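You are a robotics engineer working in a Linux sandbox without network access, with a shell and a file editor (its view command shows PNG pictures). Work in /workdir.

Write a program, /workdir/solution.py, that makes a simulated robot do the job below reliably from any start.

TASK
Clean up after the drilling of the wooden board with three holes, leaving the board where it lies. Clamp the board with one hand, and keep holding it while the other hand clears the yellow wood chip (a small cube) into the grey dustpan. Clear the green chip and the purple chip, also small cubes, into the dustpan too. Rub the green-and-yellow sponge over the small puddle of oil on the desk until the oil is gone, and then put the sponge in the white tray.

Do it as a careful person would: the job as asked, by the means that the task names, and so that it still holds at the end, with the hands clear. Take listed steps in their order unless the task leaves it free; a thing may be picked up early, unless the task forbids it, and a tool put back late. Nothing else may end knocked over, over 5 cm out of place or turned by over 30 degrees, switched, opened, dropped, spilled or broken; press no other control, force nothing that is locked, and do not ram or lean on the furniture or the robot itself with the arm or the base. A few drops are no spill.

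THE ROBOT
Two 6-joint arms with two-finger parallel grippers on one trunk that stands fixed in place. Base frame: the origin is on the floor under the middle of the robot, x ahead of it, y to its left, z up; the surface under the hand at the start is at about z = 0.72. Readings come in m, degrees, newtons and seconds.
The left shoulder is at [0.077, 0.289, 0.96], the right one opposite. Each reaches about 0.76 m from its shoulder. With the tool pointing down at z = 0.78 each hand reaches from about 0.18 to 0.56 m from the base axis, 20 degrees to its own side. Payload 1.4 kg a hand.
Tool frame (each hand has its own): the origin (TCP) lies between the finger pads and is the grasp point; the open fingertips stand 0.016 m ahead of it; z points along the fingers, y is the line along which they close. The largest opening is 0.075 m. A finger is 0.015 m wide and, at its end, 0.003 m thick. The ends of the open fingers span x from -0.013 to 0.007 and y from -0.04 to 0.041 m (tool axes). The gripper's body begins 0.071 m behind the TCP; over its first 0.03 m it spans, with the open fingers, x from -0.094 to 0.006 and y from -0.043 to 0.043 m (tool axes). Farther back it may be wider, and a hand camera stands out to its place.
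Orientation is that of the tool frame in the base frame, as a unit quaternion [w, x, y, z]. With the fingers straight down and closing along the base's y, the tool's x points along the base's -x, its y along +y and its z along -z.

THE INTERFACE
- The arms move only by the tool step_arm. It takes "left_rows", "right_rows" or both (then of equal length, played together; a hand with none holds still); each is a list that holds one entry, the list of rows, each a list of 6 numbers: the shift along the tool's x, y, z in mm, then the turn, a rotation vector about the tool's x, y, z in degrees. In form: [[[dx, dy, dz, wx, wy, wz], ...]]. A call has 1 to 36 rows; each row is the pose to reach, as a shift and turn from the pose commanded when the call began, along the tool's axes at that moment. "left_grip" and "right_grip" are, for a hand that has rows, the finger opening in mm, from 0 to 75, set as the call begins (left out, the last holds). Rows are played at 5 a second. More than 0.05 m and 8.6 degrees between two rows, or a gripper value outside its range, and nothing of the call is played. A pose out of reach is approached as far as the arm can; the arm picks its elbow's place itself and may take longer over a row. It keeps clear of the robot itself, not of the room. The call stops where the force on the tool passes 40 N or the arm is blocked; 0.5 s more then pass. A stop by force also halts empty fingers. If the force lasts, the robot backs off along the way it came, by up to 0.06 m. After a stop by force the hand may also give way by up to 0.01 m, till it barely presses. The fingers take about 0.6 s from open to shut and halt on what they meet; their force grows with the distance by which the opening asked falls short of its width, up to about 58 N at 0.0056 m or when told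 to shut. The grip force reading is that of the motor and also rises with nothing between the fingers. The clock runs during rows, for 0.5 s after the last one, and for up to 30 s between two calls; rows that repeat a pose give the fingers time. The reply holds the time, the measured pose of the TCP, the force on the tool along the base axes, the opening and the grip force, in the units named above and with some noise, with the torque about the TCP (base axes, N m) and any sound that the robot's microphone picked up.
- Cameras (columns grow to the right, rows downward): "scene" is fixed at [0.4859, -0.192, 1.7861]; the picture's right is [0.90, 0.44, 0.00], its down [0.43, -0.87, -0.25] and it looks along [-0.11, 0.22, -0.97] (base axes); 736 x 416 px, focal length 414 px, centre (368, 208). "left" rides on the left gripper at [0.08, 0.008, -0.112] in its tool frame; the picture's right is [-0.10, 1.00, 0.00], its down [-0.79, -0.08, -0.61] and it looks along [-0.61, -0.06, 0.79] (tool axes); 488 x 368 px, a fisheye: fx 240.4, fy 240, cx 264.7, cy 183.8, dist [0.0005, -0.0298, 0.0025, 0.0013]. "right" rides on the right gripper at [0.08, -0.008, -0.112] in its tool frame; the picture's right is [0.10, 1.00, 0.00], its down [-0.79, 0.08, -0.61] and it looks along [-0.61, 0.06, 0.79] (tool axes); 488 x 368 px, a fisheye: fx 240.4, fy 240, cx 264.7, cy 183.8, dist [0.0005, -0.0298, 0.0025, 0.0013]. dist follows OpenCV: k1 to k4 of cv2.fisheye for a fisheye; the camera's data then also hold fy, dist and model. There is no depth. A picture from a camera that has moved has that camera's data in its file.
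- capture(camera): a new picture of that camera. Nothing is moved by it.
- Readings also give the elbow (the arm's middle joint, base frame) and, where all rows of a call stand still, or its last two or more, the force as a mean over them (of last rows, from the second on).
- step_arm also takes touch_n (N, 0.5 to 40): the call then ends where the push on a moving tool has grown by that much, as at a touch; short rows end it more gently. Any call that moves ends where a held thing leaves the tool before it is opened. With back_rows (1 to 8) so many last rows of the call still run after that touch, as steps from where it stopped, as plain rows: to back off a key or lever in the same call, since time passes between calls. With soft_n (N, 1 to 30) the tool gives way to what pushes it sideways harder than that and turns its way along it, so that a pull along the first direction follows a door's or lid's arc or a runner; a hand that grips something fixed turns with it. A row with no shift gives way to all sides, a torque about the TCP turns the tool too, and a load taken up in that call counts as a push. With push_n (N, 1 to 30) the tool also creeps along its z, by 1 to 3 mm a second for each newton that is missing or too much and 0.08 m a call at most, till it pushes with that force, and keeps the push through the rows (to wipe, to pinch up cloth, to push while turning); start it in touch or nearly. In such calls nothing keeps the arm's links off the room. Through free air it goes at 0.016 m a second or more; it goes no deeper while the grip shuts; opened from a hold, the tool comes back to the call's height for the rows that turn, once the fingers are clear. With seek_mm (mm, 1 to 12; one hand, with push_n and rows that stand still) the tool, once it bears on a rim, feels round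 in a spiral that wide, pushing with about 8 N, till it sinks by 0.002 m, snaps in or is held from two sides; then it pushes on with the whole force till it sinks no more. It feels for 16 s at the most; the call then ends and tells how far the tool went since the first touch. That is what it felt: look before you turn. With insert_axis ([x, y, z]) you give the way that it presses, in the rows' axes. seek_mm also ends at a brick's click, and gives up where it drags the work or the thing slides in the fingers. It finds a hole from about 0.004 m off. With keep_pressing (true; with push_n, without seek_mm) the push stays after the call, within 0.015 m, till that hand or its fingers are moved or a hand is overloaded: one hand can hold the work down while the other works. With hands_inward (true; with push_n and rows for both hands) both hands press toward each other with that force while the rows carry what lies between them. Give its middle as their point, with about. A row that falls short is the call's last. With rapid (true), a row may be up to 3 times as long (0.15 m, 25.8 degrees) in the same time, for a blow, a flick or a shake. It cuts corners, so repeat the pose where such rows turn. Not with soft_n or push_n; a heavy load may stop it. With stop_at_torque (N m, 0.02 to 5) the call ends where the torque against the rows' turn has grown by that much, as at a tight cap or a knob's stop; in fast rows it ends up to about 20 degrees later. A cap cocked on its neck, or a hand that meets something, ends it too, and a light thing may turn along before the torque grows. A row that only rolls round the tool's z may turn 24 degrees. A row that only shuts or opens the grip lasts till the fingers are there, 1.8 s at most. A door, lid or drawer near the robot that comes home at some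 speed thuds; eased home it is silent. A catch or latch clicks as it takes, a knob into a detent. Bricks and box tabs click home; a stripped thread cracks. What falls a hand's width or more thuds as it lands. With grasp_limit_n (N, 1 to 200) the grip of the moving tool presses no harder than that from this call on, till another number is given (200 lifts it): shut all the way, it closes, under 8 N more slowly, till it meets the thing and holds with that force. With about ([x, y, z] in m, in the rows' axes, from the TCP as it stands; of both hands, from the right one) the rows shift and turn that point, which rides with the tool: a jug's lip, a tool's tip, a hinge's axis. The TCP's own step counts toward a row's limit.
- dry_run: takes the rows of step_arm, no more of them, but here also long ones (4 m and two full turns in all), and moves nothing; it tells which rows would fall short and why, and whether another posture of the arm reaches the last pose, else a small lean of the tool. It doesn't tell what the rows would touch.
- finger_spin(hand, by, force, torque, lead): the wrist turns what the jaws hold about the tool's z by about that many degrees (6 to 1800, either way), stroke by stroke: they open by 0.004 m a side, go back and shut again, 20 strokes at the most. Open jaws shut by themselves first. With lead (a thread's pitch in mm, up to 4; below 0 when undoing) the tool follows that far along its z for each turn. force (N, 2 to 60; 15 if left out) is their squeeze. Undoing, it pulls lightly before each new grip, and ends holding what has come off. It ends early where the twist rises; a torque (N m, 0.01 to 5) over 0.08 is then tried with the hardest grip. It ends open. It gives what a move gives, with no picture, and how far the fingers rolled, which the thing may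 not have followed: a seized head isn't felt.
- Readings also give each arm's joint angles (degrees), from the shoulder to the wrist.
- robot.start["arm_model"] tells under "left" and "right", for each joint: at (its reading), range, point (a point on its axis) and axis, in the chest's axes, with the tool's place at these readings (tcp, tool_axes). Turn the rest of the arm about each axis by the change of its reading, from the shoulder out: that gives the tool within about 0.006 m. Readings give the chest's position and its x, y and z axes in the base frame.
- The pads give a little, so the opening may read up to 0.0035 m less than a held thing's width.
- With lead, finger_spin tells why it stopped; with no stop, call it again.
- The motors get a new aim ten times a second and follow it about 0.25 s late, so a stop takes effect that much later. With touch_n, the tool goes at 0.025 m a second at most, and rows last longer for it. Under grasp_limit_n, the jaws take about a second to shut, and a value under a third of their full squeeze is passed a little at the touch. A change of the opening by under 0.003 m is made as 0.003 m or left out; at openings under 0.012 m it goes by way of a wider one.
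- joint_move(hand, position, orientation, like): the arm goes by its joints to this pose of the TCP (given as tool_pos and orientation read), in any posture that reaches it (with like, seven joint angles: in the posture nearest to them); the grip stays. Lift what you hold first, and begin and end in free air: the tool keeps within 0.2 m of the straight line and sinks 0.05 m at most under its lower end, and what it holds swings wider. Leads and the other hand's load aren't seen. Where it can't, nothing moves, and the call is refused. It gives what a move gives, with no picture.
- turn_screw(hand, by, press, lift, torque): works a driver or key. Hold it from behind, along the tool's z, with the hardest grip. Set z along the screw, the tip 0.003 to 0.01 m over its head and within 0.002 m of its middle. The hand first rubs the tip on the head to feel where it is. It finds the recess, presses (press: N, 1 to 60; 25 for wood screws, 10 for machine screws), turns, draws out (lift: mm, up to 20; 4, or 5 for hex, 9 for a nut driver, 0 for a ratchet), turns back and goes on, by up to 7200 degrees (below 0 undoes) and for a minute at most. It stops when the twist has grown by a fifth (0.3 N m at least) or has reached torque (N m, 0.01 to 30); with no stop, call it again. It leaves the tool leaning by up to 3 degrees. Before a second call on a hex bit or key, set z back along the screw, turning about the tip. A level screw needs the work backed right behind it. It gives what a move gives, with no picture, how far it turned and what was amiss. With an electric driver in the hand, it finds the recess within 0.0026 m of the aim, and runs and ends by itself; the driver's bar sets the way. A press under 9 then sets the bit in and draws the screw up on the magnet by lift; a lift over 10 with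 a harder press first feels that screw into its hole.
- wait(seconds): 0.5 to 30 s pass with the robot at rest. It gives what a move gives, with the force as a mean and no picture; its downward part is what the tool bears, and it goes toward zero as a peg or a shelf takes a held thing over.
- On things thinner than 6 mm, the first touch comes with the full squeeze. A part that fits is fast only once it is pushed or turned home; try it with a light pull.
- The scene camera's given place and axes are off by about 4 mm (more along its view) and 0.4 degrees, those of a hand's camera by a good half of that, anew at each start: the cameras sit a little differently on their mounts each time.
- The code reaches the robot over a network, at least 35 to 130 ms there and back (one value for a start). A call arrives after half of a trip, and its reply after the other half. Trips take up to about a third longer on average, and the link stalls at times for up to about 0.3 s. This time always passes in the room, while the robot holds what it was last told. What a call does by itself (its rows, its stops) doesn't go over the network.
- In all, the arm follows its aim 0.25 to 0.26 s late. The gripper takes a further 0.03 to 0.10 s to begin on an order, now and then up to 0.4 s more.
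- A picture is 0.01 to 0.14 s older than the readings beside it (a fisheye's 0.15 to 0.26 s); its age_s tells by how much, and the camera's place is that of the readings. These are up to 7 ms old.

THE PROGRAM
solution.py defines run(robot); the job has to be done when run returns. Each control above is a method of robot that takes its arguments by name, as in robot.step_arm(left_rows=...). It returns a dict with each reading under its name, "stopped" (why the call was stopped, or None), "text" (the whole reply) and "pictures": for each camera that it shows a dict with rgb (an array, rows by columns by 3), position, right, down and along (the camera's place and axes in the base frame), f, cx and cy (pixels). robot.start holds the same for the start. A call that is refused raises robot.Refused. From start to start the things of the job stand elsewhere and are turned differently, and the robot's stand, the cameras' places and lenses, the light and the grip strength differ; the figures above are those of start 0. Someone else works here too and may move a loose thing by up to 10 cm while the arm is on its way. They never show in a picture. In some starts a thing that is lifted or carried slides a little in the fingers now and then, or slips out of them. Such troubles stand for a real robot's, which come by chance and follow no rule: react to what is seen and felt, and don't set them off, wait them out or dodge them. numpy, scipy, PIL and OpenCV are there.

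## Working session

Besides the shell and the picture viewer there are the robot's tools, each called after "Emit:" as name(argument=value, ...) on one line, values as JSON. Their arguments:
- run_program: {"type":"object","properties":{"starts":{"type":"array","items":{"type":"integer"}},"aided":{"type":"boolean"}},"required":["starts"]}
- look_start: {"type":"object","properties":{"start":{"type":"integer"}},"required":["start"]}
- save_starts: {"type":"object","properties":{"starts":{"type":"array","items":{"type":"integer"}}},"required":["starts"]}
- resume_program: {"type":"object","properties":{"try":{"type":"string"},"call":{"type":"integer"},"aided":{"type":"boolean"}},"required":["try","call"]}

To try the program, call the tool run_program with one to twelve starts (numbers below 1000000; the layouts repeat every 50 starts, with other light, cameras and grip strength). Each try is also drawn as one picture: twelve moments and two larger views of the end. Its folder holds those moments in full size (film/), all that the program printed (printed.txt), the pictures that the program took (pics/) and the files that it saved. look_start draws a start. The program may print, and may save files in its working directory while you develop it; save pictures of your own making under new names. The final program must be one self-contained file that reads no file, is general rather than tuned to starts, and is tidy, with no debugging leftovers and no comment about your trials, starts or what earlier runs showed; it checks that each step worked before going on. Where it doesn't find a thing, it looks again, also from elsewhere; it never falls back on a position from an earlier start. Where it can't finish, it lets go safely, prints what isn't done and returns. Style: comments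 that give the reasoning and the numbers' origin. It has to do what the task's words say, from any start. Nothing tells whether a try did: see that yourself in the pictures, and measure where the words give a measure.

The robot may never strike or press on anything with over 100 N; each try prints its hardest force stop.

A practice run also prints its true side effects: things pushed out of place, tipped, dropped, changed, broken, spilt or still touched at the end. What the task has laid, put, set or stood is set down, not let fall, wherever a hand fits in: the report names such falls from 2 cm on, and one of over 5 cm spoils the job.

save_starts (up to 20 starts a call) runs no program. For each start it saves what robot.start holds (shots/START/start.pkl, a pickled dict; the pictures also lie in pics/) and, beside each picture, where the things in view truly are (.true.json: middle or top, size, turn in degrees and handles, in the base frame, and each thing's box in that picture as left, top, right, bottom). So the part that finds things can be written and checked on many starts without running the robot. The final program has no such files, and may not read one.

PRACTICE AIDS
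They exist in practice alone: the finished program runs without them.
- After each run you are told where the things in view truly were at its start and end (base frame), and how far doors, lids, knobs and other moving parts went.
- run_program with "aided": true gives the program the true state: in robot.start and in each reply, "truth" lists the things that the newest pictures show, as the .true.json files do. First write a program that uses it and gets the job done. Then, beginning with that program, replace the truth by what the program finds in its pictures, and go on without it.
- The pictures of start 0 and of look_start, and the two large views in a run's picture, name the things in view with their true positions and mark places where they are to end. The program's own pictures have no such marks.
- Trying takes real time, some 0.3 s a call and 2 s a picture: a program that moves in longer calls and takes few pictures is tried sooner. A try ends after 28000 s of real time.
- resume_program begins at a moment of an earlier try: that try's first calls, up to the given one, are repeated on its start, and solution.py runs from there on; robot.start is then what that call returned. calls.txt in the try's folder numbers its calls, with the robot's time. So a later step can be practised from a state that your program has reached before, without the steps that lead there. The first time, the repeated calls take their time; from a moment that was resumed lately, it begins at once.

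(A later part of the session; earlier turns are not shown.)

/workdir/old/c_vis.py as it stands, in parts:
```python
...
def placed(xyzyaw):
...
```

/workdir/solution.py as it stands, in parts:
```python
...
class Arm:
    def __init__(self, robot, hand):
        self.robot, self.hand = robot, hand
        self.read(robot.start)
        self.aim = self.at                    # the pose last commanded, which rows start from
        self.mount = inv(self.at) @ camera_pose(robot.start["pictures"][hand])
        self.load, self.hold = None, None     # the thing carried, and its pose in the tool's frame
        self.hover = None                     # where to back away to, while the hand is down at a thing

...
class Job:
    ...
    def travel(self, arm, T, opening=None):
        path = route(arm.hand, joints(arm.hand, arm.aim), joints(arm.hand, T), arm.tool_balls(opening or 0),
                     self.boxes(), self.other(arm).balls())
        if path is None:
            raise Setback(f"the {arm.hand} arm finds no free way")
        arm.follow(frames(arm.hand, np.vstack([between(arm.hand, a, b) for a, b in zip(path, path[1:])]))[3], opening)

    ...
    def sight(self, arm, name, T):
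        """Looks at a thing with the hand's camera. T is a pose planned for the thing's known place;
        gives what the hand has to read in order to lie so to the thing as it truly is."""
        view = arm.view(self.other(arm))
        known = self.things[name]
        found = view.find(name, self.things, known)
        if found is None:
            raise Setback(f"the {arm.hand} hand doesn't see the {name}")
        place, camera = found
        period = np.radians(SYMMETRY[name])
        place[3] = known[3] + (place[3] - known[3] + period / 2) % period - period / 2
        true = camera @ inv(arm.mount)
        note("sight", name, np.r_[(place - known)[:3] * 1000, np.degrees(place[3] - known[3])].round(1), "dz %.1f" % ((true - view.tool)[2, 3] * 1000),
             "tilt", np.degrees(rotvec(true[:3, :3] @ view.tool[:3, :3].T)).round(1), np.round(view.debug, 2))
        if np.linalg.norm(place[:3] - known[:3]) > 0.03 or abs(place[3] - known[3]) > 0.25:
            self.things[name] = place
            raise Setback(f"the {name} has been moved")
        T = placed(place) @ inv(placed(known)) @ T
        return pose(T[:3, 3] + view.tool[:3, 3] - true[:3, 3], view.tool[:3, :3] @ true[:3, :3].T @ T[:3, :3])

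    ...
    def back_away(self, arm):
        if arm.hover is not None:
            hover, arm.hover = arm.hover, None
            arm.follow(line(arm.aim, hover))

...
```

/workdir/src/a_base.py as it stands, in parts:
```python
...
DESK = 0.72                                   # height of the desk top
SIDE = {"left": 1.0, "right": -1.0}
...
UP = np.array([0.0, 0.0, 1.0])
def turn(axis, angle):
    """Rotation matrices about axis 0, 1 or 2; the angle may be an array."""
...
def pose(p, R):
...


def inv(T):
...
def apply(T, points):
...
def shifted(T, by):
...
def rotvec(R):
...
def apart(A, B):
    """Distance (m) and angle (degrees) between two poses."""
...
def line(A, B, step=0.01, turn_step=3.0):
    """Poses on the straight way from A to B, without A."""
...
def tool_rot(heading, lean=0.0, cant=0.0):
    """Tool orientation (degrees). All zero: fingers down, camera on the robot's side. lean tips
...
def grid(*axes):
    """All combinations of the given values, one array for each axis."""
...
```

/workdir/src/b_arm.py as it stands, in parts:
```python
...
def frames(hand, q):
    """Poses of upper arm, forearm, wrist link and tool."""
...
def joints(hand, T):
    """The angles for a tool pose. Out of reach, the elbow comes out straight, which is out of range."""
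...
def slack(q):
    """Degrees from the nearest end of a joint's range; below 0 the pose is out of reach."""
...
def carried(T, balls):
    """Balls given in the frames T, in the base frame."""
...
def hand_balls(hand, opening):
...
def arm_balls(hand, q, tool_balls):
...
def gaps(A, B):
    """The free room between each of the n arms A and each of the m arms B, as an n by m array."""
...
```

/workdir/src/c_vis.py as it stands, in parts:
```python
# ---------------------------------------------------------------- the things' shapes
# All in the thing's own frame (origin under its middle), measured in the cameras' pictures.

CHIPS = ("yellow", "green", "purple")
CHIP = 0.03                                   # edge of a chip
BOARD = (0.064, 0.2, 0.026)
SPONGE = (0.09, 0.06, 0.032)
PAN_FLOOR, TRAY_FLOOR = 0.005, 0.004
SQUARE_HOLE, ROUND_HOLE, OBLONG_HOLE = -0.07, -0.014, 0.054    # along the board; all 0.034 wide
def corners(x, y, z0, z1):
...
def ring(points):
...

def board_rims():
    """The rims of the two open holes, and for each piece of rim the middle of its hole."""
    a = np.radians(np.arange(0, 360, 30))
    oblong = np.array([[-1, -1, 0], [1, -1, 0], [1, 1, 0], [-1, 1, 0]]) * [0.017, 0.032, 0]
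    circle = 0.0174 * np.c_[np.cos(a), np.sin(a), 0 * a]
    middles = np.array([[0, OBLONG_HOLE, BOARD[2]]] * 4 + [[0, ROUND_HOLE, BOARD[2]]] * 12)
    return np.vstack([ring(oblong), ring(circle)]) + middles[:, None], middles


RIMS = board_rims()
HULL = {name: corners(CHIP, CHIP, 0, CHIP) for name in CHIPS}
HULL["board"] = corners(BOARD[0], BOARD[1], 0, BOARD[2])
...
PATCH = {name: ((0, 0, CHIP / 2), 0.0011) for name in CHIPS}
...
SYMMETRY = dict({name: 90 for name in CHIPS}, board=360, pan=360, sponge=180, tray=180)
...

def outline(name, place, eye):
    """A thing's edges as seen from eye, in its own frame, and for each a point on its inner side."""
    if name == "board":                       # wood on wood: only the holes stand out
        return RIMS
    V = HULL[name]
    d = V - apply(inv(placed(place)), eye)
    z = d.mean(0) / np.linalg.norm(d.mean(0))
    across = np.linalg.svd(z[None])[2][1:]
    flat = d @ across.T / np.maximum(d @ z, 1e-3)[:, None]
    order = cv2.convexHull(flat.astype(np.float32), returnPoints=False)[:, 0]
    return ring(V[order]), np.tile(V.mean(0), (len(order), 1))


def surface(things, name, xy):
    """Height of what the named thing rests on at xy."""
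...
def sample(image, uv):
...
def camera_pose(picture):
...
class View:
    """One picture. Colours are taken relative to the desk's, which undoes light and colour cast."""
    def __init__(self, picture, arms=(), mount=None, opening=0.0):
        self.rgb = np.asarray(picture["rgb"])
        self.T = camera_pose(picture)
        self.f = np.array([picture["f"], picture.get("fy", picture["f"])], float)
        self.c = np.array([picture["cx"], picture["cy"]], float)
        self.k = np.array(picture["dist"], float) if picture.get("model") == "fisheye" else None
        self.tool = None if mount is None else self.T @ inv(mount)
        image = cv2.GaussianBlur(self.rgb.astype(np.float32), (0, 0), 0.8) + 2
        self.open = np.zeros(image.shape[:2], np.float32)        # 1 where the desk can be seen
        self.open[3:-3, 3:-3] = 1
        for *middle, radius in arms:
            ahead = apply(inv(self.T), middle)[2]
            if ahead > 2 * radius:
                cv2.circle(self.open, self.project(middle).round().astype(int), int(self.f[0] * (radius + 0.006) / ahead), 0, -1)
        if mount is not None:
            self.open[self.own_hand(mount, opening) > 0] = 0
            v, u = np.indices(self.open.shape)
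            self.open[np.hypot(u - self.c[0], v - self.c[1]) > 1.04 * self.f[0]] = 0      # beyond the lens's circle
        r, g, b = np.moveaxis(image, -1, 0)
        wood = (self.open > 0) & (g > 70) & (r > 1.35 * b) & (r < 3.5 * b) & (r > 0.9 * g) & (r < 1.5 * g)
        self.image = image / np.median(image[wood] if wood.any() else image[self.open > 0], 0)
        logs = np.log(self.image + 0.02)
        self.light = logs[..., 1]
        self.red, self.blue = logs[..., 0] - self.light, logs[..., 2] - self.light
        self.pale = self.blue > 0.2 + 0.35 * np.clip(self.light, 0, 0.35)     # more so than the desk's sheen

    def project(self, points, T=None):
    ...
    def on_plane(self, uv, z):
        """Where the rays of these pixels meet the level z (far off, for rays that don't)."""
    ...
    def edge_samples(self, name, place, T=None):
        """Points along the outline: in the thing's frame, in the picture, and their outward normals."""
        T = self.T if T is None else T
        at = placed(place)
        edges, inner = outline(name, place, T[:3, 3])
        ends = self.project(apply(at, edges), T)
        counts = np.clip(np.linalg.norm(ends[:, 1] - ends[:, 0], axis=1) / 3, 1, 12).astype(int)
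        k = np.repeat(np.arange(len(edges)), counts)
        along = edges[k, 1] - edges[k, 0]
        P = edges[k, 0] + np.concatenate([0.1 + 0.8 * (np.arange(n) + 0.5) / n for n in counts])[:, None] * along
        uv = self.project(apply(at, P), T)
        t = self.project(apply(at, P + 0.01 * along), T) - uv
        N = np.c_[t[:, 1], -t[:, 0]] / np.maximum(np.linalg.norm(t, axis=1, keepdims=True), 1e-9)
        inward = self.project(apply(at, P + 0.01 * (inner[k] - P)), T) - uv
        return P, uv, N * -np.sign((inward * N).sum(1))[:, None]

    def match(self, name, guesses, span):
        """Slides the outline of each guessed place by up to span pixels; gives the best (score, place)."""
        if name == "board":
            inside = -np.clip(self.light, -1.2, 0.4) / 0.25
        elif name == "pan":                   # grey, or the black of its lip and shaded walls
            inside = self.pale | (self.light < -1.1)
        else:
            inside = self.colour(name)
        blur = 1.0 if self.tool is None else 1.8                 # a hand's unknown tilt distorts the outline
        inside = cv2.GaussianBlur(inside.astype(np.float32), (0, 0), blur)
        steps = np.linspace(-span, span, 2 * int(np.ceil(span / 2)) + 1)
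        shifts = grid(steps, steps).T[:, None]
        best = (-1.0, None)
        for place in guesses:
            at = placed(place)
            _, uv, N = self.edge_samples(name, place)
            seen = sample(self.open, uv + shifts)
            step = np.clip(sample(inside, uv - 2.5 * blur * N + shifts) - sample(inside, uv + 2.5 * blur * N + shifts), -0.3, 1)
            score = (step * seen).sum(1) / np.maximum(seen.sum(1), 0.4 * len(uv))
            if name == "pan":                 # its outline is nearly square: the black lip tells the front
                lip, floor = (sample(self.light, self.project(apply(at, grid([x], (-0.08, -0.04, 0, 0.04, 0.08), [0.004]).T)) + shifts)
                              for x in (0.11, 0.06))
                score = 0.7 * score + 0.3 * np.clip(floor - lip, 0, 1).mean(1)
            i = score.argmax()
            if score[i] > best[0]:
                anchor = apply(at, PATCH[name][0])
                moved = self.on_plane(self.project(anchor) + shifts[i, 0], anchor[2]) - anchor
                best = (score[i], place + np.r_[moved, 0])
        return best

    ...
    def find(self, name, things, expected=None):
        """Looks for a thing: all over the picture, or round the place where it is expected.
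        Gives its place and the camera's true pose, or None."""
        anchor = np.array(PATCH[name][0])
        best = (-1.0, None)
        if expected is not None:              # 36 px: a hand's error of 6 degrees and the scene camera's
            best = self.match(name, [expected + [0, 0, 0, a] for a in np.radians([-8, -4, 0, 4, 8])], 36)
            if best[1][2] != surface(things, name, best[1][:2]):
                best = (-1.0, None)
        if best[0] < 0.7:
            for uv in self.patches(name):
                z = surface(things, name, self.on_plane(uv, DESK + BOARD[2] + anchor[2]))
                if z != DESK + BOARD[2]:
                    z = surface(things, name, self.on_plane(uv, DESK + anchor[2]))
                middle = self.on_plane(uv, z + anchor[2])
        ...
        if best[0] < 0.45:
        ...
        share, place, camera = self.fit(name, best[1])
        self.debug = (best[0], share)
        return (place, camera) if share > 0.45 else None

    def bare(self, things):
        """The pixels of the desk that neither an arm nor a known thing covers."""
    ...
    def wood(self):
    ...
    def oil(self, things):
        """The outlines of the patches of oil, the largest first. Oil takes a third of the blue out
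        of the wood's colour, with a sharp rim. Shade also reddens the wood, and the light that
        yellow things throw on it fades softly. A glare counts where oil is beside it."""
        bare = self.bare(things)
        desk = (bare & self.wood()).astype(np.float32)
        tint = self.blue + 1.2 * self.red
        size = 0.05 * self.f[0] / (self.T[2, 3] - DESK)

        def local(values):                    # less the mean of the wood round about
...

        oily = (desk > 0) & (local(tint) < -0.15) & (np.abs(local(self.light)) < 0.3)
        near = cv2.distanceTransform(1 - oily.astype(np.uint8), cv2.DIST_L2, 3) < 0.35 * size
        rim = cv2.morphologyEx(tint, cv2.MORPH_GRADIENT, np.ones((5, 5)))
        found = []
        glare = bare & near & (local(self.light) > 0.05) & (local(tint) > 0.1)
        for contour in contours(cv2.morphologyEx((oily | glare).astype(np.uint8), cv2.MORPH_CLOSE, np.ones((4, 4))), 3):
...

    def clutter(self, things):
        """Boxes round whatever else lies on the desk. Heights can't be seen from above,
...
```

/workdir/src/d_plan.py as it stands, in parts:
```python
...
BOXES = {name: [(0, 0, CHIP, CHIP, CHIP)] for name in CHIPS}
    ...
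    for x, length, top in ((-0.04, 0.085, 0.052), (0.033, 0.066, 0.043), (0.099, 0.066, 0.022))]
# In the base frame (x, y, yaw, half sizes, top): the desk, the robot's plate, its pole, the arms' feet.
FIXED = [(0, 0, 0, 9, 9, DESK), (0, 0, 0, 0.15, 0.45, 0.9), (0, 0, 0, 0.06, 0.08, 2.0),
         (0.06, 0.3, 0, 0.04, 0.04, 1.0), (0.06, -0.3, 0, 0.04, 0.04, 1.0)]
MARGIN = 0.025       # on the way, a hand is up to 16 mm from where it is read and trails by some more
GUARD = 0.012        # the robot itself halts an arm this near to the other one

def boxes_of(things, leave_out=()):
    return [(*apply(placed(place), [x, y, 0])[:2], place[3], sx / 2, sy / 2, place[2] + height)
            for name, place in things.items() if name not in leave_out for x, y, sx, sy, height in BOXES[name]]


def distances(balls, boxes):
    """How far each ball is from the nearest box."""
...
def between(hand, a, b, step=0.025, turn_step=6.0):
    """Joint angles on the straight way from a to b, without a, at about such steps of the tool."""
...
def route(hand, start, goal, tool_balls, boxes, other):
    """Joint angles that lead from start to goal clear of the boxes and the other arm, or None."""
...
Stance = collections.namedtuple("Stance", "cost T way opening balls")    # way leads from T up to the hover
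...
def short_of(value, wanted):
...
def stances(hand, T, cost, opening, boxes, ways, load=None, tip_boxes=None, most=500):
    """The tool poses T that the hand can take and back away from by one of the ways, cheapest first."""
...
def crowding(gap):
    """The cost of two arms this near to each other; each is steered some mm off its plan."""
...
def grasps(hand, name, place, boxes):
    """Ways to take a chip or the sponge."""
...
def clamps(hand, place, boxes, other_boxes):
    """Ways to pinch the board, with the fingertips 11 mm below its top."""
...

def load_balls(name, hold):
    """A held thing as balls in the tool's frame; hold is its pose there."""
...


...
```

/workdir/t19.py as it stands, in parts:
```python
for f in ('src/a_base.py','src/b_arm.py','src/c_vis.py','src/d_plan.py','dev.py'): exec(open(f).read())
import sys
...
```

View /workdir/v/a.png

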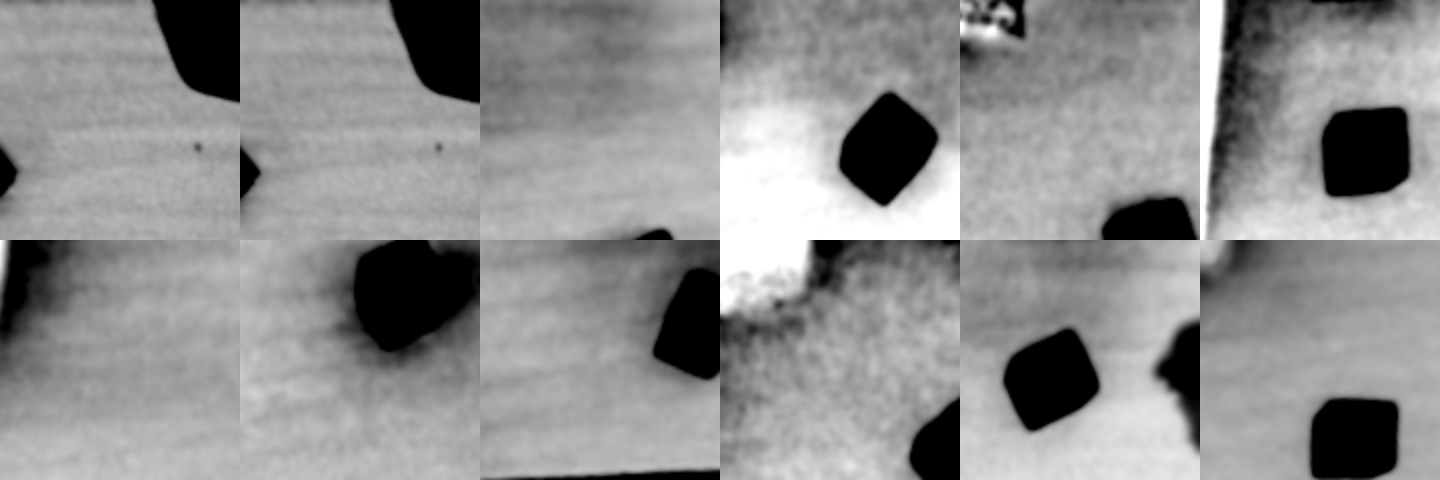

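```bash
cd /workdir && cp -r src old/src_ctx3 && python3 - <<'E'
import re
def sub(f,a,b,n=1):
    s=open(f).read(); assert s.count(a)>=1,(f,a); open(f,'w').write(s.replace(a,b) if n==0 else s.replace(a,b,n))
f='src/c_vis.py'
s=open(f).read()
a=s.index('def board_rims():'); b=s.index('HULL = {name')
s=s[:a]+'''def board_rims():
    """The rims of the holes, and for each piece of rim the middle of its hole. The square one comes last."""
    a = np.radians(np.arange(0, 360, 30))
    square = np.array([[-1, -1, 0], [1, -1, 0], [1, 1, 0], [-1, 1, 0]])
    circle = 0.0174 * np.c_[np.cos(a), np.sin(a), 0 * a]
    middles = np.array([[0, y, BOARD[2]] for y in [OBLONG_HOLE] * 4 + [ROUND_HOLE] * 12 + [SQUARE_HOLE] * 4])
    return np.vstack([ring(square * [0.017, 0.032, 0]), ring(circle), ring(square * 0.017)]) + middles[:, None], middles


RIMS = board_rims()
'''+s[b:]
a=s.index('def outline(name, place, eye):'); b=s.index('    V = HULL[name]\n    d = V')
s=s[:a]+'''def outline(name, place, eye, covered=True):
    """A thing's edges as seen from eye, in its own frame, and for each a point on its inner side."""
    if name == "board":                       # wood on wood: only the holes stand out, unless a chip covers one
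        return [part[:-4] if covered else part for part in RIMS]
'''+s[b:]
open(f,'w').write(s)
sub(f,'''        self.tool = None if mount is None else self.T @ inv(mount)
''','''        self.tool = None if mount is None else self.T @ inv(mount)
        self.covered = True                   # whether the yellow chip may lie on the board's square hole
''')
sub(f,'outline(name, place, T[:3, 3])','outline(name, place, T[:3, 3], self.covered)')
sub(f,'''            i = score.argmax()
            if score[i] > best[0]:''','''            score -= 0.04 * np.linalg.norm(shifts[:, 0], axis=1) / span      # no sliding along a half-hidden outline
            i = score.argmax()
            if score[i] > best[0]:''')
sub(f,'''        anchor = np.array(PATCH[name][0])
        best = (-1.0, None)
''','''        anchor = np.array(PATCH[name][0])
        self.covered = "yellow" not in things or things["yellow"][2] == DESK + BOARD[2]
        best = (-1.0, None)
''')
sub(f,'''        self.debug = (best[0], share)
''','')
sub(f,'''        self.pale = self.blue''','''        self.tint = self.blue + 1.2 * self.red                   # low on oil, but not in shade, which also reddens
        self.pale = self.blue''')
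sub(f,'''        tint = self.blue + 1.2 * self.red
''','')
sub(f,'local(tint) < -0.15','local(self.tint) < -0.15')
sub(f,'cv2.morphologyEx(tint,','cv2.morphologyEx(self.tint,')
sub(f,'(local(tint) > 0.1)','(local(self.tint) > 0.1)')
sub(f,'''with a sharp rim. Shade also reddens the wood, and the light that
        yellow things throw on it fades softly. A glare counts where oil is beside it."""''','''with a sharp rim, whereas the light that yellow things throw on it
        fades softly. A glare counts where oil is beside it."""''')
sub(f,'''    def clutter(self, things):''','''    def drops(self, things):
        """The points of oil that are too small for an outline. The camera's grain stays under 0.1."""
        block = np.ones((11, 11), np.uint8)
        desk = cv2.erode((self.bare(things) & self.wood()).astype(np.uint8), block) > 0
        v, u = np.nonzero(desk & (cv2.morphologyEx(self.tint, cv2.MORPH_BLACKHAT, block) > 0.13))
        return self.on_plane(np.c_[u, v], DESK)[:, :2]

    def clutter(self, things):''')

f='src/d_plan.py'
sub(f,'''# In the base frame (x, y, yaw, half sizes, top): the desk, the robot's plate, its pole, the arms' feet.
FIXED = [(0, 0, 0, 9, 9, DESK), (0, 0, 0, 0.15, 0.45, 0.9), (0, 0, 0, 0.06, 0.08, 2.0),
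         (0.06, 0.3, 0, 0.04, 0.04, 1.0), (0.06, -0.3, 0, 0.04, 0.04, 1.0)]''','''# In the base frame (x, y, yaw, half sizes, top): the desk, the robot's plate, its pole, the arms' feet,
# and a fence on either side, short of the room's wall.
FIXED = [(0, 0, 0, 9, 9, DESK), (0, 0, 0, 0.15, 0.45, 0.9), (0, 0, 0, 0.06, 0.08, 2.0)] + [
    box for s in (1, -1) for box in ((0.06, 0.3 * s, 0, 0.04, 0.04, 1.0), (0, 1.68 * s, 0, 9, 1, 9))]''')
sub(f,'''def boxes_of(things, leave_out=()):
    return [(*apply(placed(place), [x, y, 0])[:2], place[3], sx / 2, sy / 2, place[2] + height)
            for name, place in things.items() if name not in leave_out for x, y, sx, sy, height in BOXES[name]]''','''def boxes_of(things, leave_out=None):
    return [(*apply(placed(place), [x, y, 0])[:2], place[3], sx / 2, sy / 2, place[2] + height)
            for name, place in things.items() if name != leave_out for x, y, sx, sy, height in BOXES[name]]''')
s=open(f).read()
a=s.index('def load_balls(name, hold):')
s=s[:a]+'''def hold_of(name, place, T):
    """A thing's pose in the tool's frame once the fingers, closing at T, have squared it to themselves."""
    hold = inv(T) @ placed(place)
    if name == "sponge":
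        return hold
    up, middle = hold[:3, 2] * [1, 0, 1], apply(hold, [0, 0, CHIP / 2]) * [1, 0, 1]
    R = turn(1, np.arctan2(up[0], up[2]))
    return pose(middle - R[:, 2] * CHIP / 2, R)


def load_balls(name, hold):
    """A held thing as balls in the tool's frame."""
    if name == "sponge":
        balls = [[x, y, 0.016, 0.019] for x in (-0.03, 0, 0.03) for y in (-0.015, 0.015)]
    else:
        balls = [[0, 0, CHIP / 2, 0.022]]
    return carried(hold, np.array(balls))


def placings(hand, name, hold, spots, boxes):
    """Ways to set the held thing down. A spot is x, y, height, yaw, cost. The thing may be tipped
    about the line of closing: it then touches with an edge and settles by a few mm."""
    sponge = name == "sponge"
    index, tip = grid(range(len(spots)), (0, -8, 8, -15, 15) if sponge else (0, -10, 10, -20, 20, -30, 30))
    spots = spots[index.astype(int)]
    R = turn(2, spots[:, 3]) @ hold[:3, :3].T @ turn(1, np.radians(tip))
    body = apply(hold, corners(*SPONGE[:2], 0, SPONGE[2]) if sponge else HULL[name]) @ np.swapaxes(R, 1, 2)
    T = pose(spots[:, :3] - np.c_[body.mean(1)[:, :2], body[..., 2].min(1)], R)
    cost = spots[:, 4] + (tip / (12 if sponge else 25)) ** 2
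    # From 70 mm up the load clears the pan's walls.
    return stances(hand, T, cost, 0.068 if sponge else 0.05, boxes, [0.07 * UP], load_balls(name, hold), most=300)


YAWS = np.radians(range(0, 360, 15))


def pan_spots(place):
    """Well inside the pan, 35 mm or more from where its flat floor ends."""
    x, y, yaw = grid(np.linspace(-0.035, 0.035, 5), np.linspace(-0.066, 0.066, 7), YAWS)
    return np.c_[apply(placed(place), np.c_[x, y, 0 * x + PAN_FLOOR]), yaw, 0.4 * (x / 0.035) ** 2 + 0.2 * (y / 0.066) ** 2]


def tray_spots(place):
    x, yaw = grid((0, -0.01, 0.01), np.radians([0, 180, -8, 8, 172, 188]))
    return np.c_[apply(placed(place), np.c_[x, 0 * x, 0 * x + TRAY_FLOOR]), place[3] + yaw, np.abs(x) * 20 + np.abs(np.sin(yaw)) * 3]


def desk_spots(scene, things, avoid, towards):
    """Places with bare desk all round them and away from the points to avoid, cheaper towards a point."""
    xy = grid(np.arange(0.3, 0.62, 0.03), np.arange(-0.3, 0.31, 0.03)).T
    pixels = scene.project(np.c_[xy, np.full(len(xy), DESK)])
    free = cv2.distanceTransform((scene.bare(things) & scene.wood()).astype(np.uint8), cv2.DIST_L2, 3)
    room = sample(free, pixels) * (scene.T[2, 3] - DESK) / scene.f[0]
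    for point in avoid:
        room = np.minimum(room, np.linalg.norm(xy - point, axis=1))
    cost = 6 * short_of(room, 0.07) + 6 * np.linalg.norm(xy - towards, axis=1)
    cost -= cost.min()
    return np.array([[*xy[i], DESK, yaw, cost[i]] for i in np.flatnonzero(room > 0.03) for yaw in YAWS[::2]]).reshape(-1, 5)


def strokes(place, boxes):
    """The shifts that rub a sponge lying at this place over the desk: four rounds that close in from
    24 by 36 mm off the middle, of which the soft arm makes 8 mm less. They give way to things nearby."""
    angle = np.arange(1, 49) * np.pi / 6
    size = np.minimum(angle / 2, np.minimum(1, 1.5 - angle / 18))
    wanted = np.c_[0.024 * size * np.sin(angle), 0.036 * size * np.cos(angle), 0 * angle] @ turn(2, place[3]).T
    shares = np.linspace(1, 0, 6)
    balls = carried(shifted(placed(place), shares[:, None, None] * wanted), load_balls("sponge", np.eye(4)))
    fits = distances(balls, boxes[1:]).min(-1) > 0.006
    fits[-1] = True
    return wanted * shares[fits.argmax(0), None]


def wipe_spots(middle, boxes):
    """The sponge on the oil, turned any way; cheaper where the strokes have more room."""
    def length(place, boxes):
        return np.linalg.norm(strokes(place, boxes), axis=1).sum()

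    places = [np.r_[middle, DESK, yaw] for yaw in YAWS]
    return np.array([[*place, 10 * (1 - length(place, boxes) / length(place, FIXED))] for place in places])


def alike(options, T):
    """Which of the stances lie within 15 mm and 12 degrees of T."""
    poses = np.array([option.T for option in options])
    cosine = ((poses[:, :3, :3] * T[:3, :3]).sum((1, 2)) - 1) / 2
    return (np.linalg.norm(poses[:, :3, 3] - T[:3, 3], axis=1) < 0.015) & (cosine > np.cos(np.radians(12)))


def bulk(options):
    return np.array([option.balls for option in options])


def hover_of(stance):
    return shifted(stance.T, stance.way)
'''
open(f,'w').write(s)
E
cat > src/e_act.py <<'E'


# ---------------------------------------------------------------- moving an arm

class Setback(Exception):
    """A step didn't work out; the text tells how."""


class Arm:
    def __init__(self, robot, hand):
        self.robot, self.hand = robot, hand
        self.read(robot.start)
        self.aim = self.at                    # the pose last commanded, which rows start from
        self.mount = inv(self.at) @ camera_pose(robot.start["pictures"][hand])
        self.load, self.hold = None, None     # the thing in the fingers, and its pose in the tool's frame
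        self.clamp = None                     # the stance in which it holds the board
        self.hover = None                     # where to back away to, while the hand is down at a thing

    def read(self, reply):
        w, x, y, z = reply[self.hand + "_orientation"]
        self.at = pose(reply[self.hand + "_tool_pos"], Rotation.from_quat([x, y, z, w]).as_matrix())
        self.opening, self.squeeze = reply[self.hand + "_opening"], reply[self.hand + "_finger_force"]

    def holds(self):
        """Whether the fingers still have what they took. The sponge pushes back with about 6 N;
        a chip is 30 to 42 mm across, and the board 14 mm at its thinnest."""
        if self.load == "sponge":
            return self.squeeze > 2
        return (0.02 < self.opening < 0.046 if self.load else self.opening > 0.008) and self.squeeze > 3

    def tool_balls(self, opening=0.0):
        balls = hand_balls(self.hand, max(opening, self.opening))
        return np.vstack([balls, load_balls(self.load, self.hold)]) if self.load else balls

    def balls(self):
        return arm_balls(self.hand, joints(self.hand, self.at), self.tool_balls())

    def play(self, poses, opening=None, **options):
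        """Plays the poses as rows and tells why the robot stopped, if it did."""
        if opening is not None:
            options[self.hand + "_grip"] = opening * 1000
        for i in range(0, len(poses), 24):    # 24 rows turn by less than half a turn
            steps = inv(self.aim) @ np.array(poses[i:i + 24])
            rows = np.c_[steps[:, :3, 3] * 1000, np.degrees(rotvec(steps[:, :3, :3]))]
            reply = self.robot.step_arm(**{self.hand + "_rows": [rows.round(3).tolist()]}, **options)
            self.read(reply)
            self.aim = self.aim @ steps[-1]
            if reply["stopped"] or apart(self.aim, self.at)[0] > 0.035:
                self.aim = self.at
                return reply["stopped"] or "it fell short"
        return None

    def follow(self, poses, opening=None):
        """Plays the poses; the last one twice, so that the arm has come to rest for a picture."""
        stopped = self.play(list(poses) + [poses[-1]], opening)
        if self.load and not self.holds():
            raise Setback(f"the {self.hand} hand has lost the {self.load}")
        if stopped:
            raise Setback(f"the {self.hand} arm was stopped: {stopped}")

    def way_to(self, T, step=0.012):
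        """The straight way that brings the reading to T: what the arm now trails by is added."""
        target = pose(T[:3, 3] + self.aim[:3, 3] - self.at[:3, 3], self.aim[:3, :3] @ self.at[:3, :3].T @ T[:3, :3])
        return line(self.aim, target, step)

    def settle(self, T, tries=2):
        """Goes straight to T and takes up what friction in the joints leaves."""
        for _ in range(tries):
            distance, angle = apart(self.at, T)
            if distance < 0.0015 and angle < 1.0:
                break
            self.follow(self.way_to(T))

    def lower(self, T):
        """Goes down to T or till the load bears. Friction can feign a touch, so a touch counts
        only if the hand gets no farther at the next go."""
        for _ in range(4):
            height = self.at[2, 3]
            stopped = self.play(self.way_to(T, 0.004), touch_n=4)
            if not stopped or self.at[2, 3] > height - 0.003 or self.at[2, 3] < T[2, 3] + 0.005:
                break

    def grip(self, opening, force=200):
        self.play([self.aim], opening, grasp_limit_n=force)

    def back_away(self):
        if self.hover is not None:
            hover, self.hover = self.hover, None
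            self.follow(line(self.aim, hover))

    def view(self, other):
        picture = self.robot.capture(camera=self.hand)["pictures"][self.hand]
        hidden = [other.balls()] + ([carried(self.at, load_balls(self.load, self.hold))] if self.load else [])
        return View(picture, np.vstack(hidden), self.mount, self.opening)
E
cat > src/f_job.py <<'E'


# ---------------------------------------------------------------- the job

THINGS = ("board", "pan", "tray", "sponge") + CHIPS              # what others can lie on comes first
PARK = {hand: pose([0.27, 0.47 * s, 0.98], tool_rot(20 * s)) for hand, s in SIDE.items()}    # out of the scene camera's way
LOOKOUTS = ((0.3, 0.1), (0.3, 0.3), (0.44, 0.3), (0.44, 0.1))    # for the left hand; from each it sees 0.3 m round
MIDDLE = np.array([0.45, 0.0])                # of the part of the desk that is worked on
TRIES = 7                                     # for each step
EASY = 4.0                                    # at a lower cost than this, the other hand isn't considered


class Job:
    def __init__(self, robot):
        self.robot = robot
        self.arms = [Arm(robot, hand) for hand in SIDE]
        self.things = {}                      # the places of the things that lie about, as last seen
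        self.scene, self.clutter = None, []
        self.puddle, self.wiped = None, False
        self.tried = []                       # poses that the hands have set out for

    def other(self, arm):
        return self.arms[1 - self.arms.index(arm)]

    def carrier(self, name):
        return next((arm for arm in self.arms if arm.load == name), None)

    def boxes(self, leave_out=None):
        return FIXED + self.clutter + boxes_of(self.things, leave_out)

    def lies_in(self, name, vessel):
        if name not in self.things or vessel not in self.things:
            return False
        at = inv(placed(self.things[vessel])) @ placed(self.things[name])
        if vessel == "pan":                   # its middle over the flat floor
            return np.all(np.abs(at[:2, 3]) < (0.068, 0.1))
        return np.all(np.abs(apply(at, HULL[name])[:, :2]) < (0.082, 0.057))      # all of it within the rim

    # ------------------------------------------------------------ getting about

    def travel(self, arm, T, opening=None):
        if apart(arm.aim, arm.at)[0] > 0.012:                    # more than friction leaves in free air
            arm.aim = arm.at
        path = route(arm.hand, joints(arm.hand, arm.aim), joints(arm.hand, T), arm.tool_balls(opening or 0),
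                     self.boxes(), self.other(arm).balls())
        if path is None:
            raise Setback(f"the {arm.hand} arm finds no free way")
        arm.follow(frames(arm.hand, np.vstack([between(arm.hand, a, b) for a, b in zip(path, path[1:])]))[3], opening)

    def park(self, arm):
        if not arm.load and not arm.clamp and apart(arm.aim, PARK[arm.hand])[0] > 0.02:
            arm.back_away()
            self.travel(arm, PARK[arm.hand])

    def beside(self, arm, stance):
        """Where the hand's camera sees what the held sponge hides from the hover: 0.1 m to one side,
        over the desk, and a little back, since the camera looks ahead."""
        across = stance.T[:3, 1]
        T = shifted(hover_of(stance), np.array([s * 0.1 * across + back * np.cross(UP, across) for back in (0.03, 0) for s in (1, -1)]))
        cost = 20 * np.linalg.norm(T[:, :2, 3] - MIDDLE, axis=1) + [0, 0, 1, 1]
        options = stances(arm.hand, T, cost, arm.opening, self.boxes(), [0 * UP], load_balls(arm.load, arm.hold))
        return options[0].T if options else hover_of(stance)

    # ------------------------------------------------------------ looking

    def survey(self):
        """Parks the free hands and looks from above. Gives the names of the things seen."""
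        for arm in self.arms:
            self.park(arm)
        self.scene = View(self.robot.capture(camera="scene")["pictures"]["scene"], np.vstack([arm.balls() for arm in self.arms]))
        held = [arm.load or arm.clamp and "board" for arm in self.arms]
        seen = [name for name in THINGS if name not in held and self.spot(self.scene, name)]
        self.clutter = self.scene.clutter(self.things)
        if self.puddle is None:
            self.spot(self.scene, "oil")
        return seen

    def spot(self, view, name):
        """Notes where the view shows the named thing, if it does."""
        if name == "oil":
            patches = [patch for patch in view.oil(self.things) if cv2.contourArea(patch) > 0.0004]     # a coin's size
            if patches:
                self.puddle = (patches[0].min(0) + patches[0].max(0)) / 2
            return bool(patches)
        found = view.find(name, self.things, self.things.get(name))
        if found:
            self.things[name] = found[0]
        return bool(found)

    def locate(self, *names):
        """Makes sure that these things' places are known: from above, or else with the hands' cameras."""
        def missing(name):
            return self.puddle is None if name == "oil" else name not in self.things and not self.carrier(name)

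        if any(map(missing, names)):
            self.survey()
        for name in filter(missing, names):
            if not any(self.search(arm, name) for arm in self.arms if not arm.clamp):
                raise Setback(f"the {name} is nowhere to be seen")

    def search(self, arm, name):
        found = False
        for x, y in LOOKOUTS:
            try:
                self.travel(arm, pose([x, y * SIDE[arm.hand], 0.88], tool_rot(0)))
            except Setback:
                continue
            found = self.spot(arm.view(self.other(arm)), name)
            if found:
                break
        self.park(arm)
        return found

    def sight(self, arm, name, T, needed=True):
        """Looks at a thing with the hand's camera. T is a pose planned for the thing's known place;
        gives what the hand has to read in order to lie so to the thing as it truly is."""
        view = arm.view(self.other(arm))
        known = self.things[name]
        found = view.find(name, self.things, known)
        if found is None and needed:
            del self.things[name]
            raise Setback(f"the {arm.hand} hand doesn't see the {name}")
        if found is None:
            return T
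        place, camera = found
        period = np.radians(SYMMETRY[name])
        place[3] = known[3] + (place[3] - known[3] + period / 2) % period - period / 2
        if np.linalg.norm(place[:3] - known[:3]) > 0.03 or abs(place[3] - known[3]) > 0.3:      # beyond both cameras' errors
            self.things[name] = place
            raise Setback(f"the {name} has been moved")
        true = camera @ inv(arm.mount)
        seen = placed(place) @ inv(placed(known)) @ T
        position = seen[:3, 3] + view.tool[:3, 3] - true[:3, 3]
        swing = rotvec(view.tool[:3, :3] @ true[:3, :3].T @ seen[:3, :3] @ T[:3, :3].T)
        # A few degrees matter less than reach and room: near their ends, the turn is left out.
        options = pose(position, Rotation.from_rotvec(np.outer((1, 0.5, 0), swing)).as_matrix() @ T[:3, :3])
        q = joints(arm.hand, options)
        room = gaps(self.other(arm).balls()[None], arm_balls(arm.hand, q, arm.tool_balls()))[0]
        return options[np.argmin([0, 0.1, 0.4] + 6 * short_of(room - GUARD, 0.03) + 2 * short_of(slack(q), 8))]

    # ------------------------------------------------------------ planning

    def costs(self, options):
        """A stance costs more for each time it has been tried, so that a retry goes about it differently."""
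        return np.array([option.cost for option in options]) + sum(0.8 * alike(options, T) for T in self.tried)

    def placing(self, arm, name, hold, spots, other_balls):
        options = placings(arm.hand, name, hold, spots, self.boxes(name)) if len(spots) else []
        if not options:
            return Stance(np.inf, *[None] * 4)
        cost = self.costs(options) + crowding(gaps(other_balls[None], bulk(options))[0])
        return options[cost.argmin()]._replace(cost=cost.min())

    def plan(self, arm, name, goals, partners=None):
        """The best way for an arm to take a thing to each of the goals (sets of spots) while the other
        arm is in one of the partner stances, or where it is now. Gives the cost, grasp and partner."""
        partners = partners or [Stance(0, self.other(arm).at, None, None, self.other(arm).balls())]
        picks = grasps(arm.hand, name, self.things[name], self.boxes(name))
        best = (np.inf, None, None)
        if not picks:
            return best
        total = self.costs(picks)[:, None] + self.costs(partners) + crowding(gaps(bulk(picks), bulk(partners)))
        for _ in range(10):
            i, j = np.unravel_index(total.argmin(), total.shape)
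            if total[i, j] >= best[0] - 0.3:
                break
            pick, partner = picks[i], partners[j]
            hold = hold_of(name, self.things[name], pick.T)
            puts = [self.placing(arm, name, hold, spots, partner.balls) for spots in goals]
            cost = total[i, j] + sum(put.cost for put in puts)
            if cost < best[0]:
                park, there, on = joints(arm.hand, np.array([PARK[arm.hand], hover_of(pick), hover_of(puts[0])]))
                empty = hand_balls(arm.hand, pick.opening)
                if (route(arm.hand, park, there, empty, self.boxes(), partner.balls)
                        and route(arm.hand, there, on, np.vstack([empty, load_balls(name, hold)]), self.boxes(name), partner.balls)):
                    best = (cost, pick, partner)
            total[np.ix_(alike(picks, pick.T), alike(partners, partner.T))] = np.inf
        return best

    def choose(self, name, vessel, goals, partners=lambda arm: None):
        """The arm, grasp and partner stance with which to take a thing; first the arm on its vessel's side."""
        best = (np.inf, None, None, None)
        for arm in self.arms if self.things[vessel][1] > 0 else self.arms[::-1]:
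            if best[0] > EASY:
                best = min(best, (*self.plan(arm, name, goals(arm), partners(arm)), arm), key=lambda plan: plan[0])
        if best[3] is None:
            raise Setback(f"no hand has a way to take the {name} to the {vessel}")
        return best[3], best[1], best[2]

    def free_spots(self, towards, cost=0.0):
        spots = desk_spots(self.scene, self.things, [] if self.puddle is None else [self.puddle], towards)
        return spots + [0, 0, 0, 0, cost]

    def chip_spots(self, arm, name):
        """In the pan or, if only the other hand gets there, on the desk for that hand to take it on.
        With the yellow chip the hands then have to change over at the board, so that is a last resort."""
        pan = self.things["pan"]
        if SIDE[arm.hand] * pan[1] > 0:
            return pan_spots(pan)
        towards = (0.4, -0.15 * SIDE[arm.hand])
        return np.vstack([pan_spots(pan), self.free_spots(towards, 6.0 if name == "yellow" else 2.0)])

    def clamp_options(self, arm):
        """The stances in which this arm could hold the board; by far the best is one that it is in."""
        options = clamps(arm.hand, self.things["board"], self.boxes(), self.boxes("board"))
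        other = self.other(arm)
        if arm.clamp:
            return [arm.clamp._replace(cost=-10, balls=arm.balls())] + options
        if not options:
            return [Stance(np.inf, arm.at, None, None, arm.balls())]
        tight = np.minimum(crowding(gaps(other.balls()[None], bulk(options))[0]), 5)
        return [option._replace(cost=option.cost + extra) for option, extra in zip(options, tight)]

    # ------------------------------------------------------------ taking and putting

    def approach(self, arm, name, stance):
        """Goes to the stance, steered by a look from the hover and another from halfway down."""
        self.tried.append(stance.T)
        self.travel(arm, hover_of(stance), stance.opening)
        for here, then in ((1.0, 0.45), (0.45, 0.0)):
            T = self.sight(arm, name, stance.T)
            arm.hover = shifted(T, stance.way)
            arm.settle(shifted(T, here * stance.way), 1 if here == 1 else 2)
            arm.settle(shifted(T, then * stance.way))
        arm.settle(T, 2 if apart(arm.at, T)[0] > 0.003 else 0)
        if apart(arm.at, T)[0] > 0.007:       # half of the room that the open fingers leave on either side
            raise Setback(f"the {arm.hand} hand doesn't get to the {name}")

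    def clamp(self, arm, stance):
        """Pinches the board. If the other hand holds it, that one lets go only afterwards, room permitting."""
        other = self.other(arm)
        if not (arm.clamp and arm.clamp.T is stance.T):
            self.unclamp(arm)
            if gaps(other.balls()[None], stance.balls[None])[0, 0] < GUARD + 0.01:
                self.unclamp(other)
            self.approach(arm, "board", stance)
            arm.grip(0, 20)
            if not arm.holds():
                raise Setback(f"the {arm.hand} hand has missed the board")
            arm.clamp = stance
        self.unclamp(other)

    def unclamp(self, arm):
        if arm.clamp:
            arm.grip(arm.clamp.opening)
            arm.clamp = None
            self.park(arm)

    def check_grips(self):
        reply = self.robot.wait(seconds=0.5)
        for arm in self.arms:
            arm.read(reply)
            if (arm.load or arm.clamp) and not arm.holds():
                raise Setback(f"the {arm.hand} hand has lost the {arm.load or 'board'}")

    def take(self, arm, name, stance):
        self.approach(arm, name, stance)
        self.check_grips()
        arm.grip(0.044 if name == "sponge" else 0, 30)           # the sponge keeps its shape when squeezed to 44 mm
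        arm.load, arm.hold = name, hold_of(name, self.things.pop(name), stance.T)
        if not arm.holds():
            raise Setback(f"the {arm.hand} hand has missed the {name}")
        arm.back_away()

    def put(self, arm, spots):
        """Sets the load down at the best of the spots, and looks where it lies."""
        name = arm.load
        stance = self.placing(arm, name, arm.hold, spots, self.other(arm).balls())
        if stance.cost == np.inf:
            raise Setback(f"the {arm.hand} hand has no way to set the {name} down")
        self.tried.append(stance.T)
        at = stance.T @ arm.hold
        height = surface(self.things, name, at[:2, 3])
        T, doubt = stance.T, 0.008
        if height == DESK:                    # nothing to steer by, and the height is the less sure
            self.travel(arm, hover_of(stance))
            doubt = 0.015
        elif height == DESK + TRAY_FLOOR:
            self.travel(arm, self.beside(arm, stance))
            T = self.sight(arm, "tray", stance.T)
            self.travel(arm, shifted(T, stance.way))
            self.sight(arm, "tray", stance.T, needed=False)      # enough to tell if it has been moved meanwhile
        else:
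            self.travel(arm, hover_of(stance))
            T = self.sight(arm, "pan", stance.T)
        arm.hover = shifted(T, stance.way)
        arm.settle(arm.hover, 1)
        arm.settle(shifted(T, (doubt + 0.004) * UP))
        arm.lower(shifted(T, -doubt * UP))
        self.check_grips()
        arm.grip(stance.opening)
        arm.load, self.things[name] = None, np.r_[at[:2, 3], height, np.arctan2(at[1, 0], at[0, 0])]
        if name not in self.survey():
            del self.things[name]
            self.locate(name)

    # ------------------------------------------------------------ wiping

    def wipe_stance(self, arm, middle):
        stance = self.placing(arm, "sponge", arm.hold, wipe_spots(middle, self.boxes()), self.other(arm).balls())
        if stance.cost == np.inf:
            raise Setback(f"the {arm.hand} hand has no way to get the sponge to the oil")
        return stance

    def oil_left(self, arm, stance):
        """The points of oil that the hand sees where the puddle was, and the area of their patches."""
        self.travel(arm, self.beside(arm, stance))
        view = arm.view(self.other(arm))
        near = 0.07                           # the puddle's own 35 mm, the hand's error and what a stroke smears
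        patches = [patch for patch in view.oil(self.things) if np.linalg.norm(patch.mean(0) - self.puddle) < near]
        points = np.vstack(patches + [view.drops(self.things)])
        return points[np.linalg.norm(points - self.puddle, axis=1) < near], sum(map(cv2.contourArea, patches))

    def rub(self, arm, stance, shift):
        """Lets the sponge sink onto the desk by a light push, then rubs at that height. Under a
        lasting push it would sink to the fingertips and drag."""
        T = shifted(stance.T, shift)
        self.travel(arm, shifted(T, stance.way))
        arm.hover = shifted(T, stance.way)
        arm.settle(shifted(T, 0.008 * UP))
        arm.play([arm.aim] * 10, push_n=2, insert_axis=(-arm.aim[2, :3]).tolist())
        arm.aim = arm.at
        at = T @ arm.hold
        arm.follow(shifted(arm.aim, strokes(np.r_[at[:2, 3], DESK, np.arctan2(at[1, 0], at[0, 0])], self.boxes())))
        arm.back_away()

    # ------------------------------------------------------------ the steps

    def clear(self, name):
        """Brings a chip into the pan, the yellow one with the board held. A relay takes two rounds."""
        for _ in range(3):
            self.locate("pan", name, *["board"] * (name == "yellow"))
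            if self.lies_in(name, "pan"):
                return
            arm = self.carrier(name)
            if arm is None and name == "yellow":
                arm, _, partner = self.choose(name, "pan", lambda arm: [self.chip_spots(arm, name)], lambda arm: self.clamp_options(self.other(arm)))
                self.clamp(self.other(arm), partner)
                cost, pick, _ = self.plan(arm, name, [self.chip_spots(arm, name)])
                if pick is None:
                    self.unclamp(self.other(arm))
                    raise Setback("the hand on the board is in the way")
                self.take(arm, name, pick)
            elif arm is None:
                arm, pick, _ = self.choose(name, "pan", lambda arm: [self.chip_spots(arm, name)])
                self.take(arm, name, pick)
            self.put(arm, self.chip_spots(arm, name))
        if not self.lies_in(name, "pan"):
            raise Setback(f"the {name} chip isn't in the pan")

    def sponge_in_hand(self):
        """The arm that has the sponge; it is taken in a way that suits all that is still to do."""
        self.locate("sponge", "tray")
        if not self.carrier("sponge"):
            goals = [tray_spots(self.things["tray"])]
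            if not self.wiped and self.puddle is not None:
                goals.insert(0, wipe_spots(self.puddle, self.boxes("sponge")))
            arm, pick, _ = self.choose("sponge", "tray", lambda arm: goals)
            self.take(arm, "sponge", pick)
        return self.carrier("sponge")

    def wipe(self):
        """Rubs where the hand's camera shows oil until it shows none."""
        if self.wiped:
            return
        self.locate("oil")
        arm = self.sponge_in_hand()
        stance = self.wipe_stance(arm, self.puddle)
        for rounds in range(5):
            points, area = self.oil_left(arm, stance)
            if rounds and len(points) == 0 or rounds >= 3 and area < 0.00002:      # then it's a mark in the wood
                self.wiped = True
                return
            middle = (points.min(0) + points.max(0)) / 2 if rounds or area > 0.0004 else self.puddle
            self.rub(arm, stance, np.r_[middle - self.puddle, 0])
        raise Setback("the oil doesn't come off")

    def stow_sponge(self):
        self.locate("sponge", "tray")
        if not self.lies_in("sponge", "tray"):
            self.put(self.sponge_in_hand(), tray_spots(self.things["tray"]))
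        if not self.lies_in("sponge", "tray"):
            raise Setback("the sponge isn't in the tray")

    def free_hands(self):
        """Sets down whatever is still carried, lets go of the board and parks."""
        for arm in self.arms:
            if arm.load:
                self.put(arm, self.free_spots(arm.at[:2, 3]))
        for arm in self.arms:
            self.unclamp(arm)
            self.park(arm)

    def recover(self):
        """After a setback: empty fingers open, the hands back away, and the desk is looked at anew."""
        reply = self.robot.wait(seconds=0.5)
        for arm in self.arms:
            arm.read(reply)
            if not ((arm.load or arm.clamp) and arm.holds()):
                arm.load = arm.clamp = None
                if arm.hover is not None:
                    arm.grip(max(arm.opening, self.tried_opening))
            if not arm.clamp:
                arm.back_away()
        self.survey()

    def attempt(self, step, *args):
        for tries in range(TRIES):
            try:
                if tries:
                    self.recover()
                return step(*args)
            except (Setback, self.robot.Refused) as why:
                print("Setback:", why)

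    def undone(self):
        left = [f"the {name} chip isn't in the dustpan" for name in CHIPS if not self.lies_in(name, "pan")]
        return left + ["the oil isn't wiped up"] * (not self.wiped) + ["the sponge isn't in the tray"] * (not self.lies_in("sponge", "tray"))

    def run(self):
        self.attempt(self.survey)
        for _ in range(2):                    # the second round mends what the last look shows to be amiss
            for name in CHIPS:
                self.attempt(self.clear, name)
                self.attempt(self.free_hands)
            for step in (self.wipe, self.stow_sponge, self.free_hands):
                self.attempt(step)
            if not self.undone():
                print("The job is done.")
                return
        print("Not done:", "; ".join(self.undone()) + ".")


def run(robot):
    Job(robot).run()
E
python3 - <<'E'
def sub(f,a,b):
    s=open(f).read(); assert s.count(a)==1,(f,a,s.count(a)); open(f,'w').write(s.replace(a,b))
f='/workdir/src/f_job.py'
sub(f,'''                if arm.hover is not None:
                    arm.grip(max(arm.opening, self.tried_opening))
''','''                if arm.hover is not None:
                    arm.grip(arm.spread)
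''')
sub(f,'''        self.tried.append(stance.T)
        self.travel(arm, hover_of(stance), stance.opening)
''','''        self.tried.append(stance.T)
        arm.spread = stance.opening
        self.travel(arm, hover_of(stance), arm.spread)
''')
sub(f,'arm.grip(arm.clamp.opening)','arm.grip(arm.spread)')
sub('/workdir/src/e_act.py','''        self.hover = None                     # where''','''        self.spread = self.opening            # the opening with which it came to the last thing
        self.hover = None                     # where''')
E
```

```text
(no output)
```

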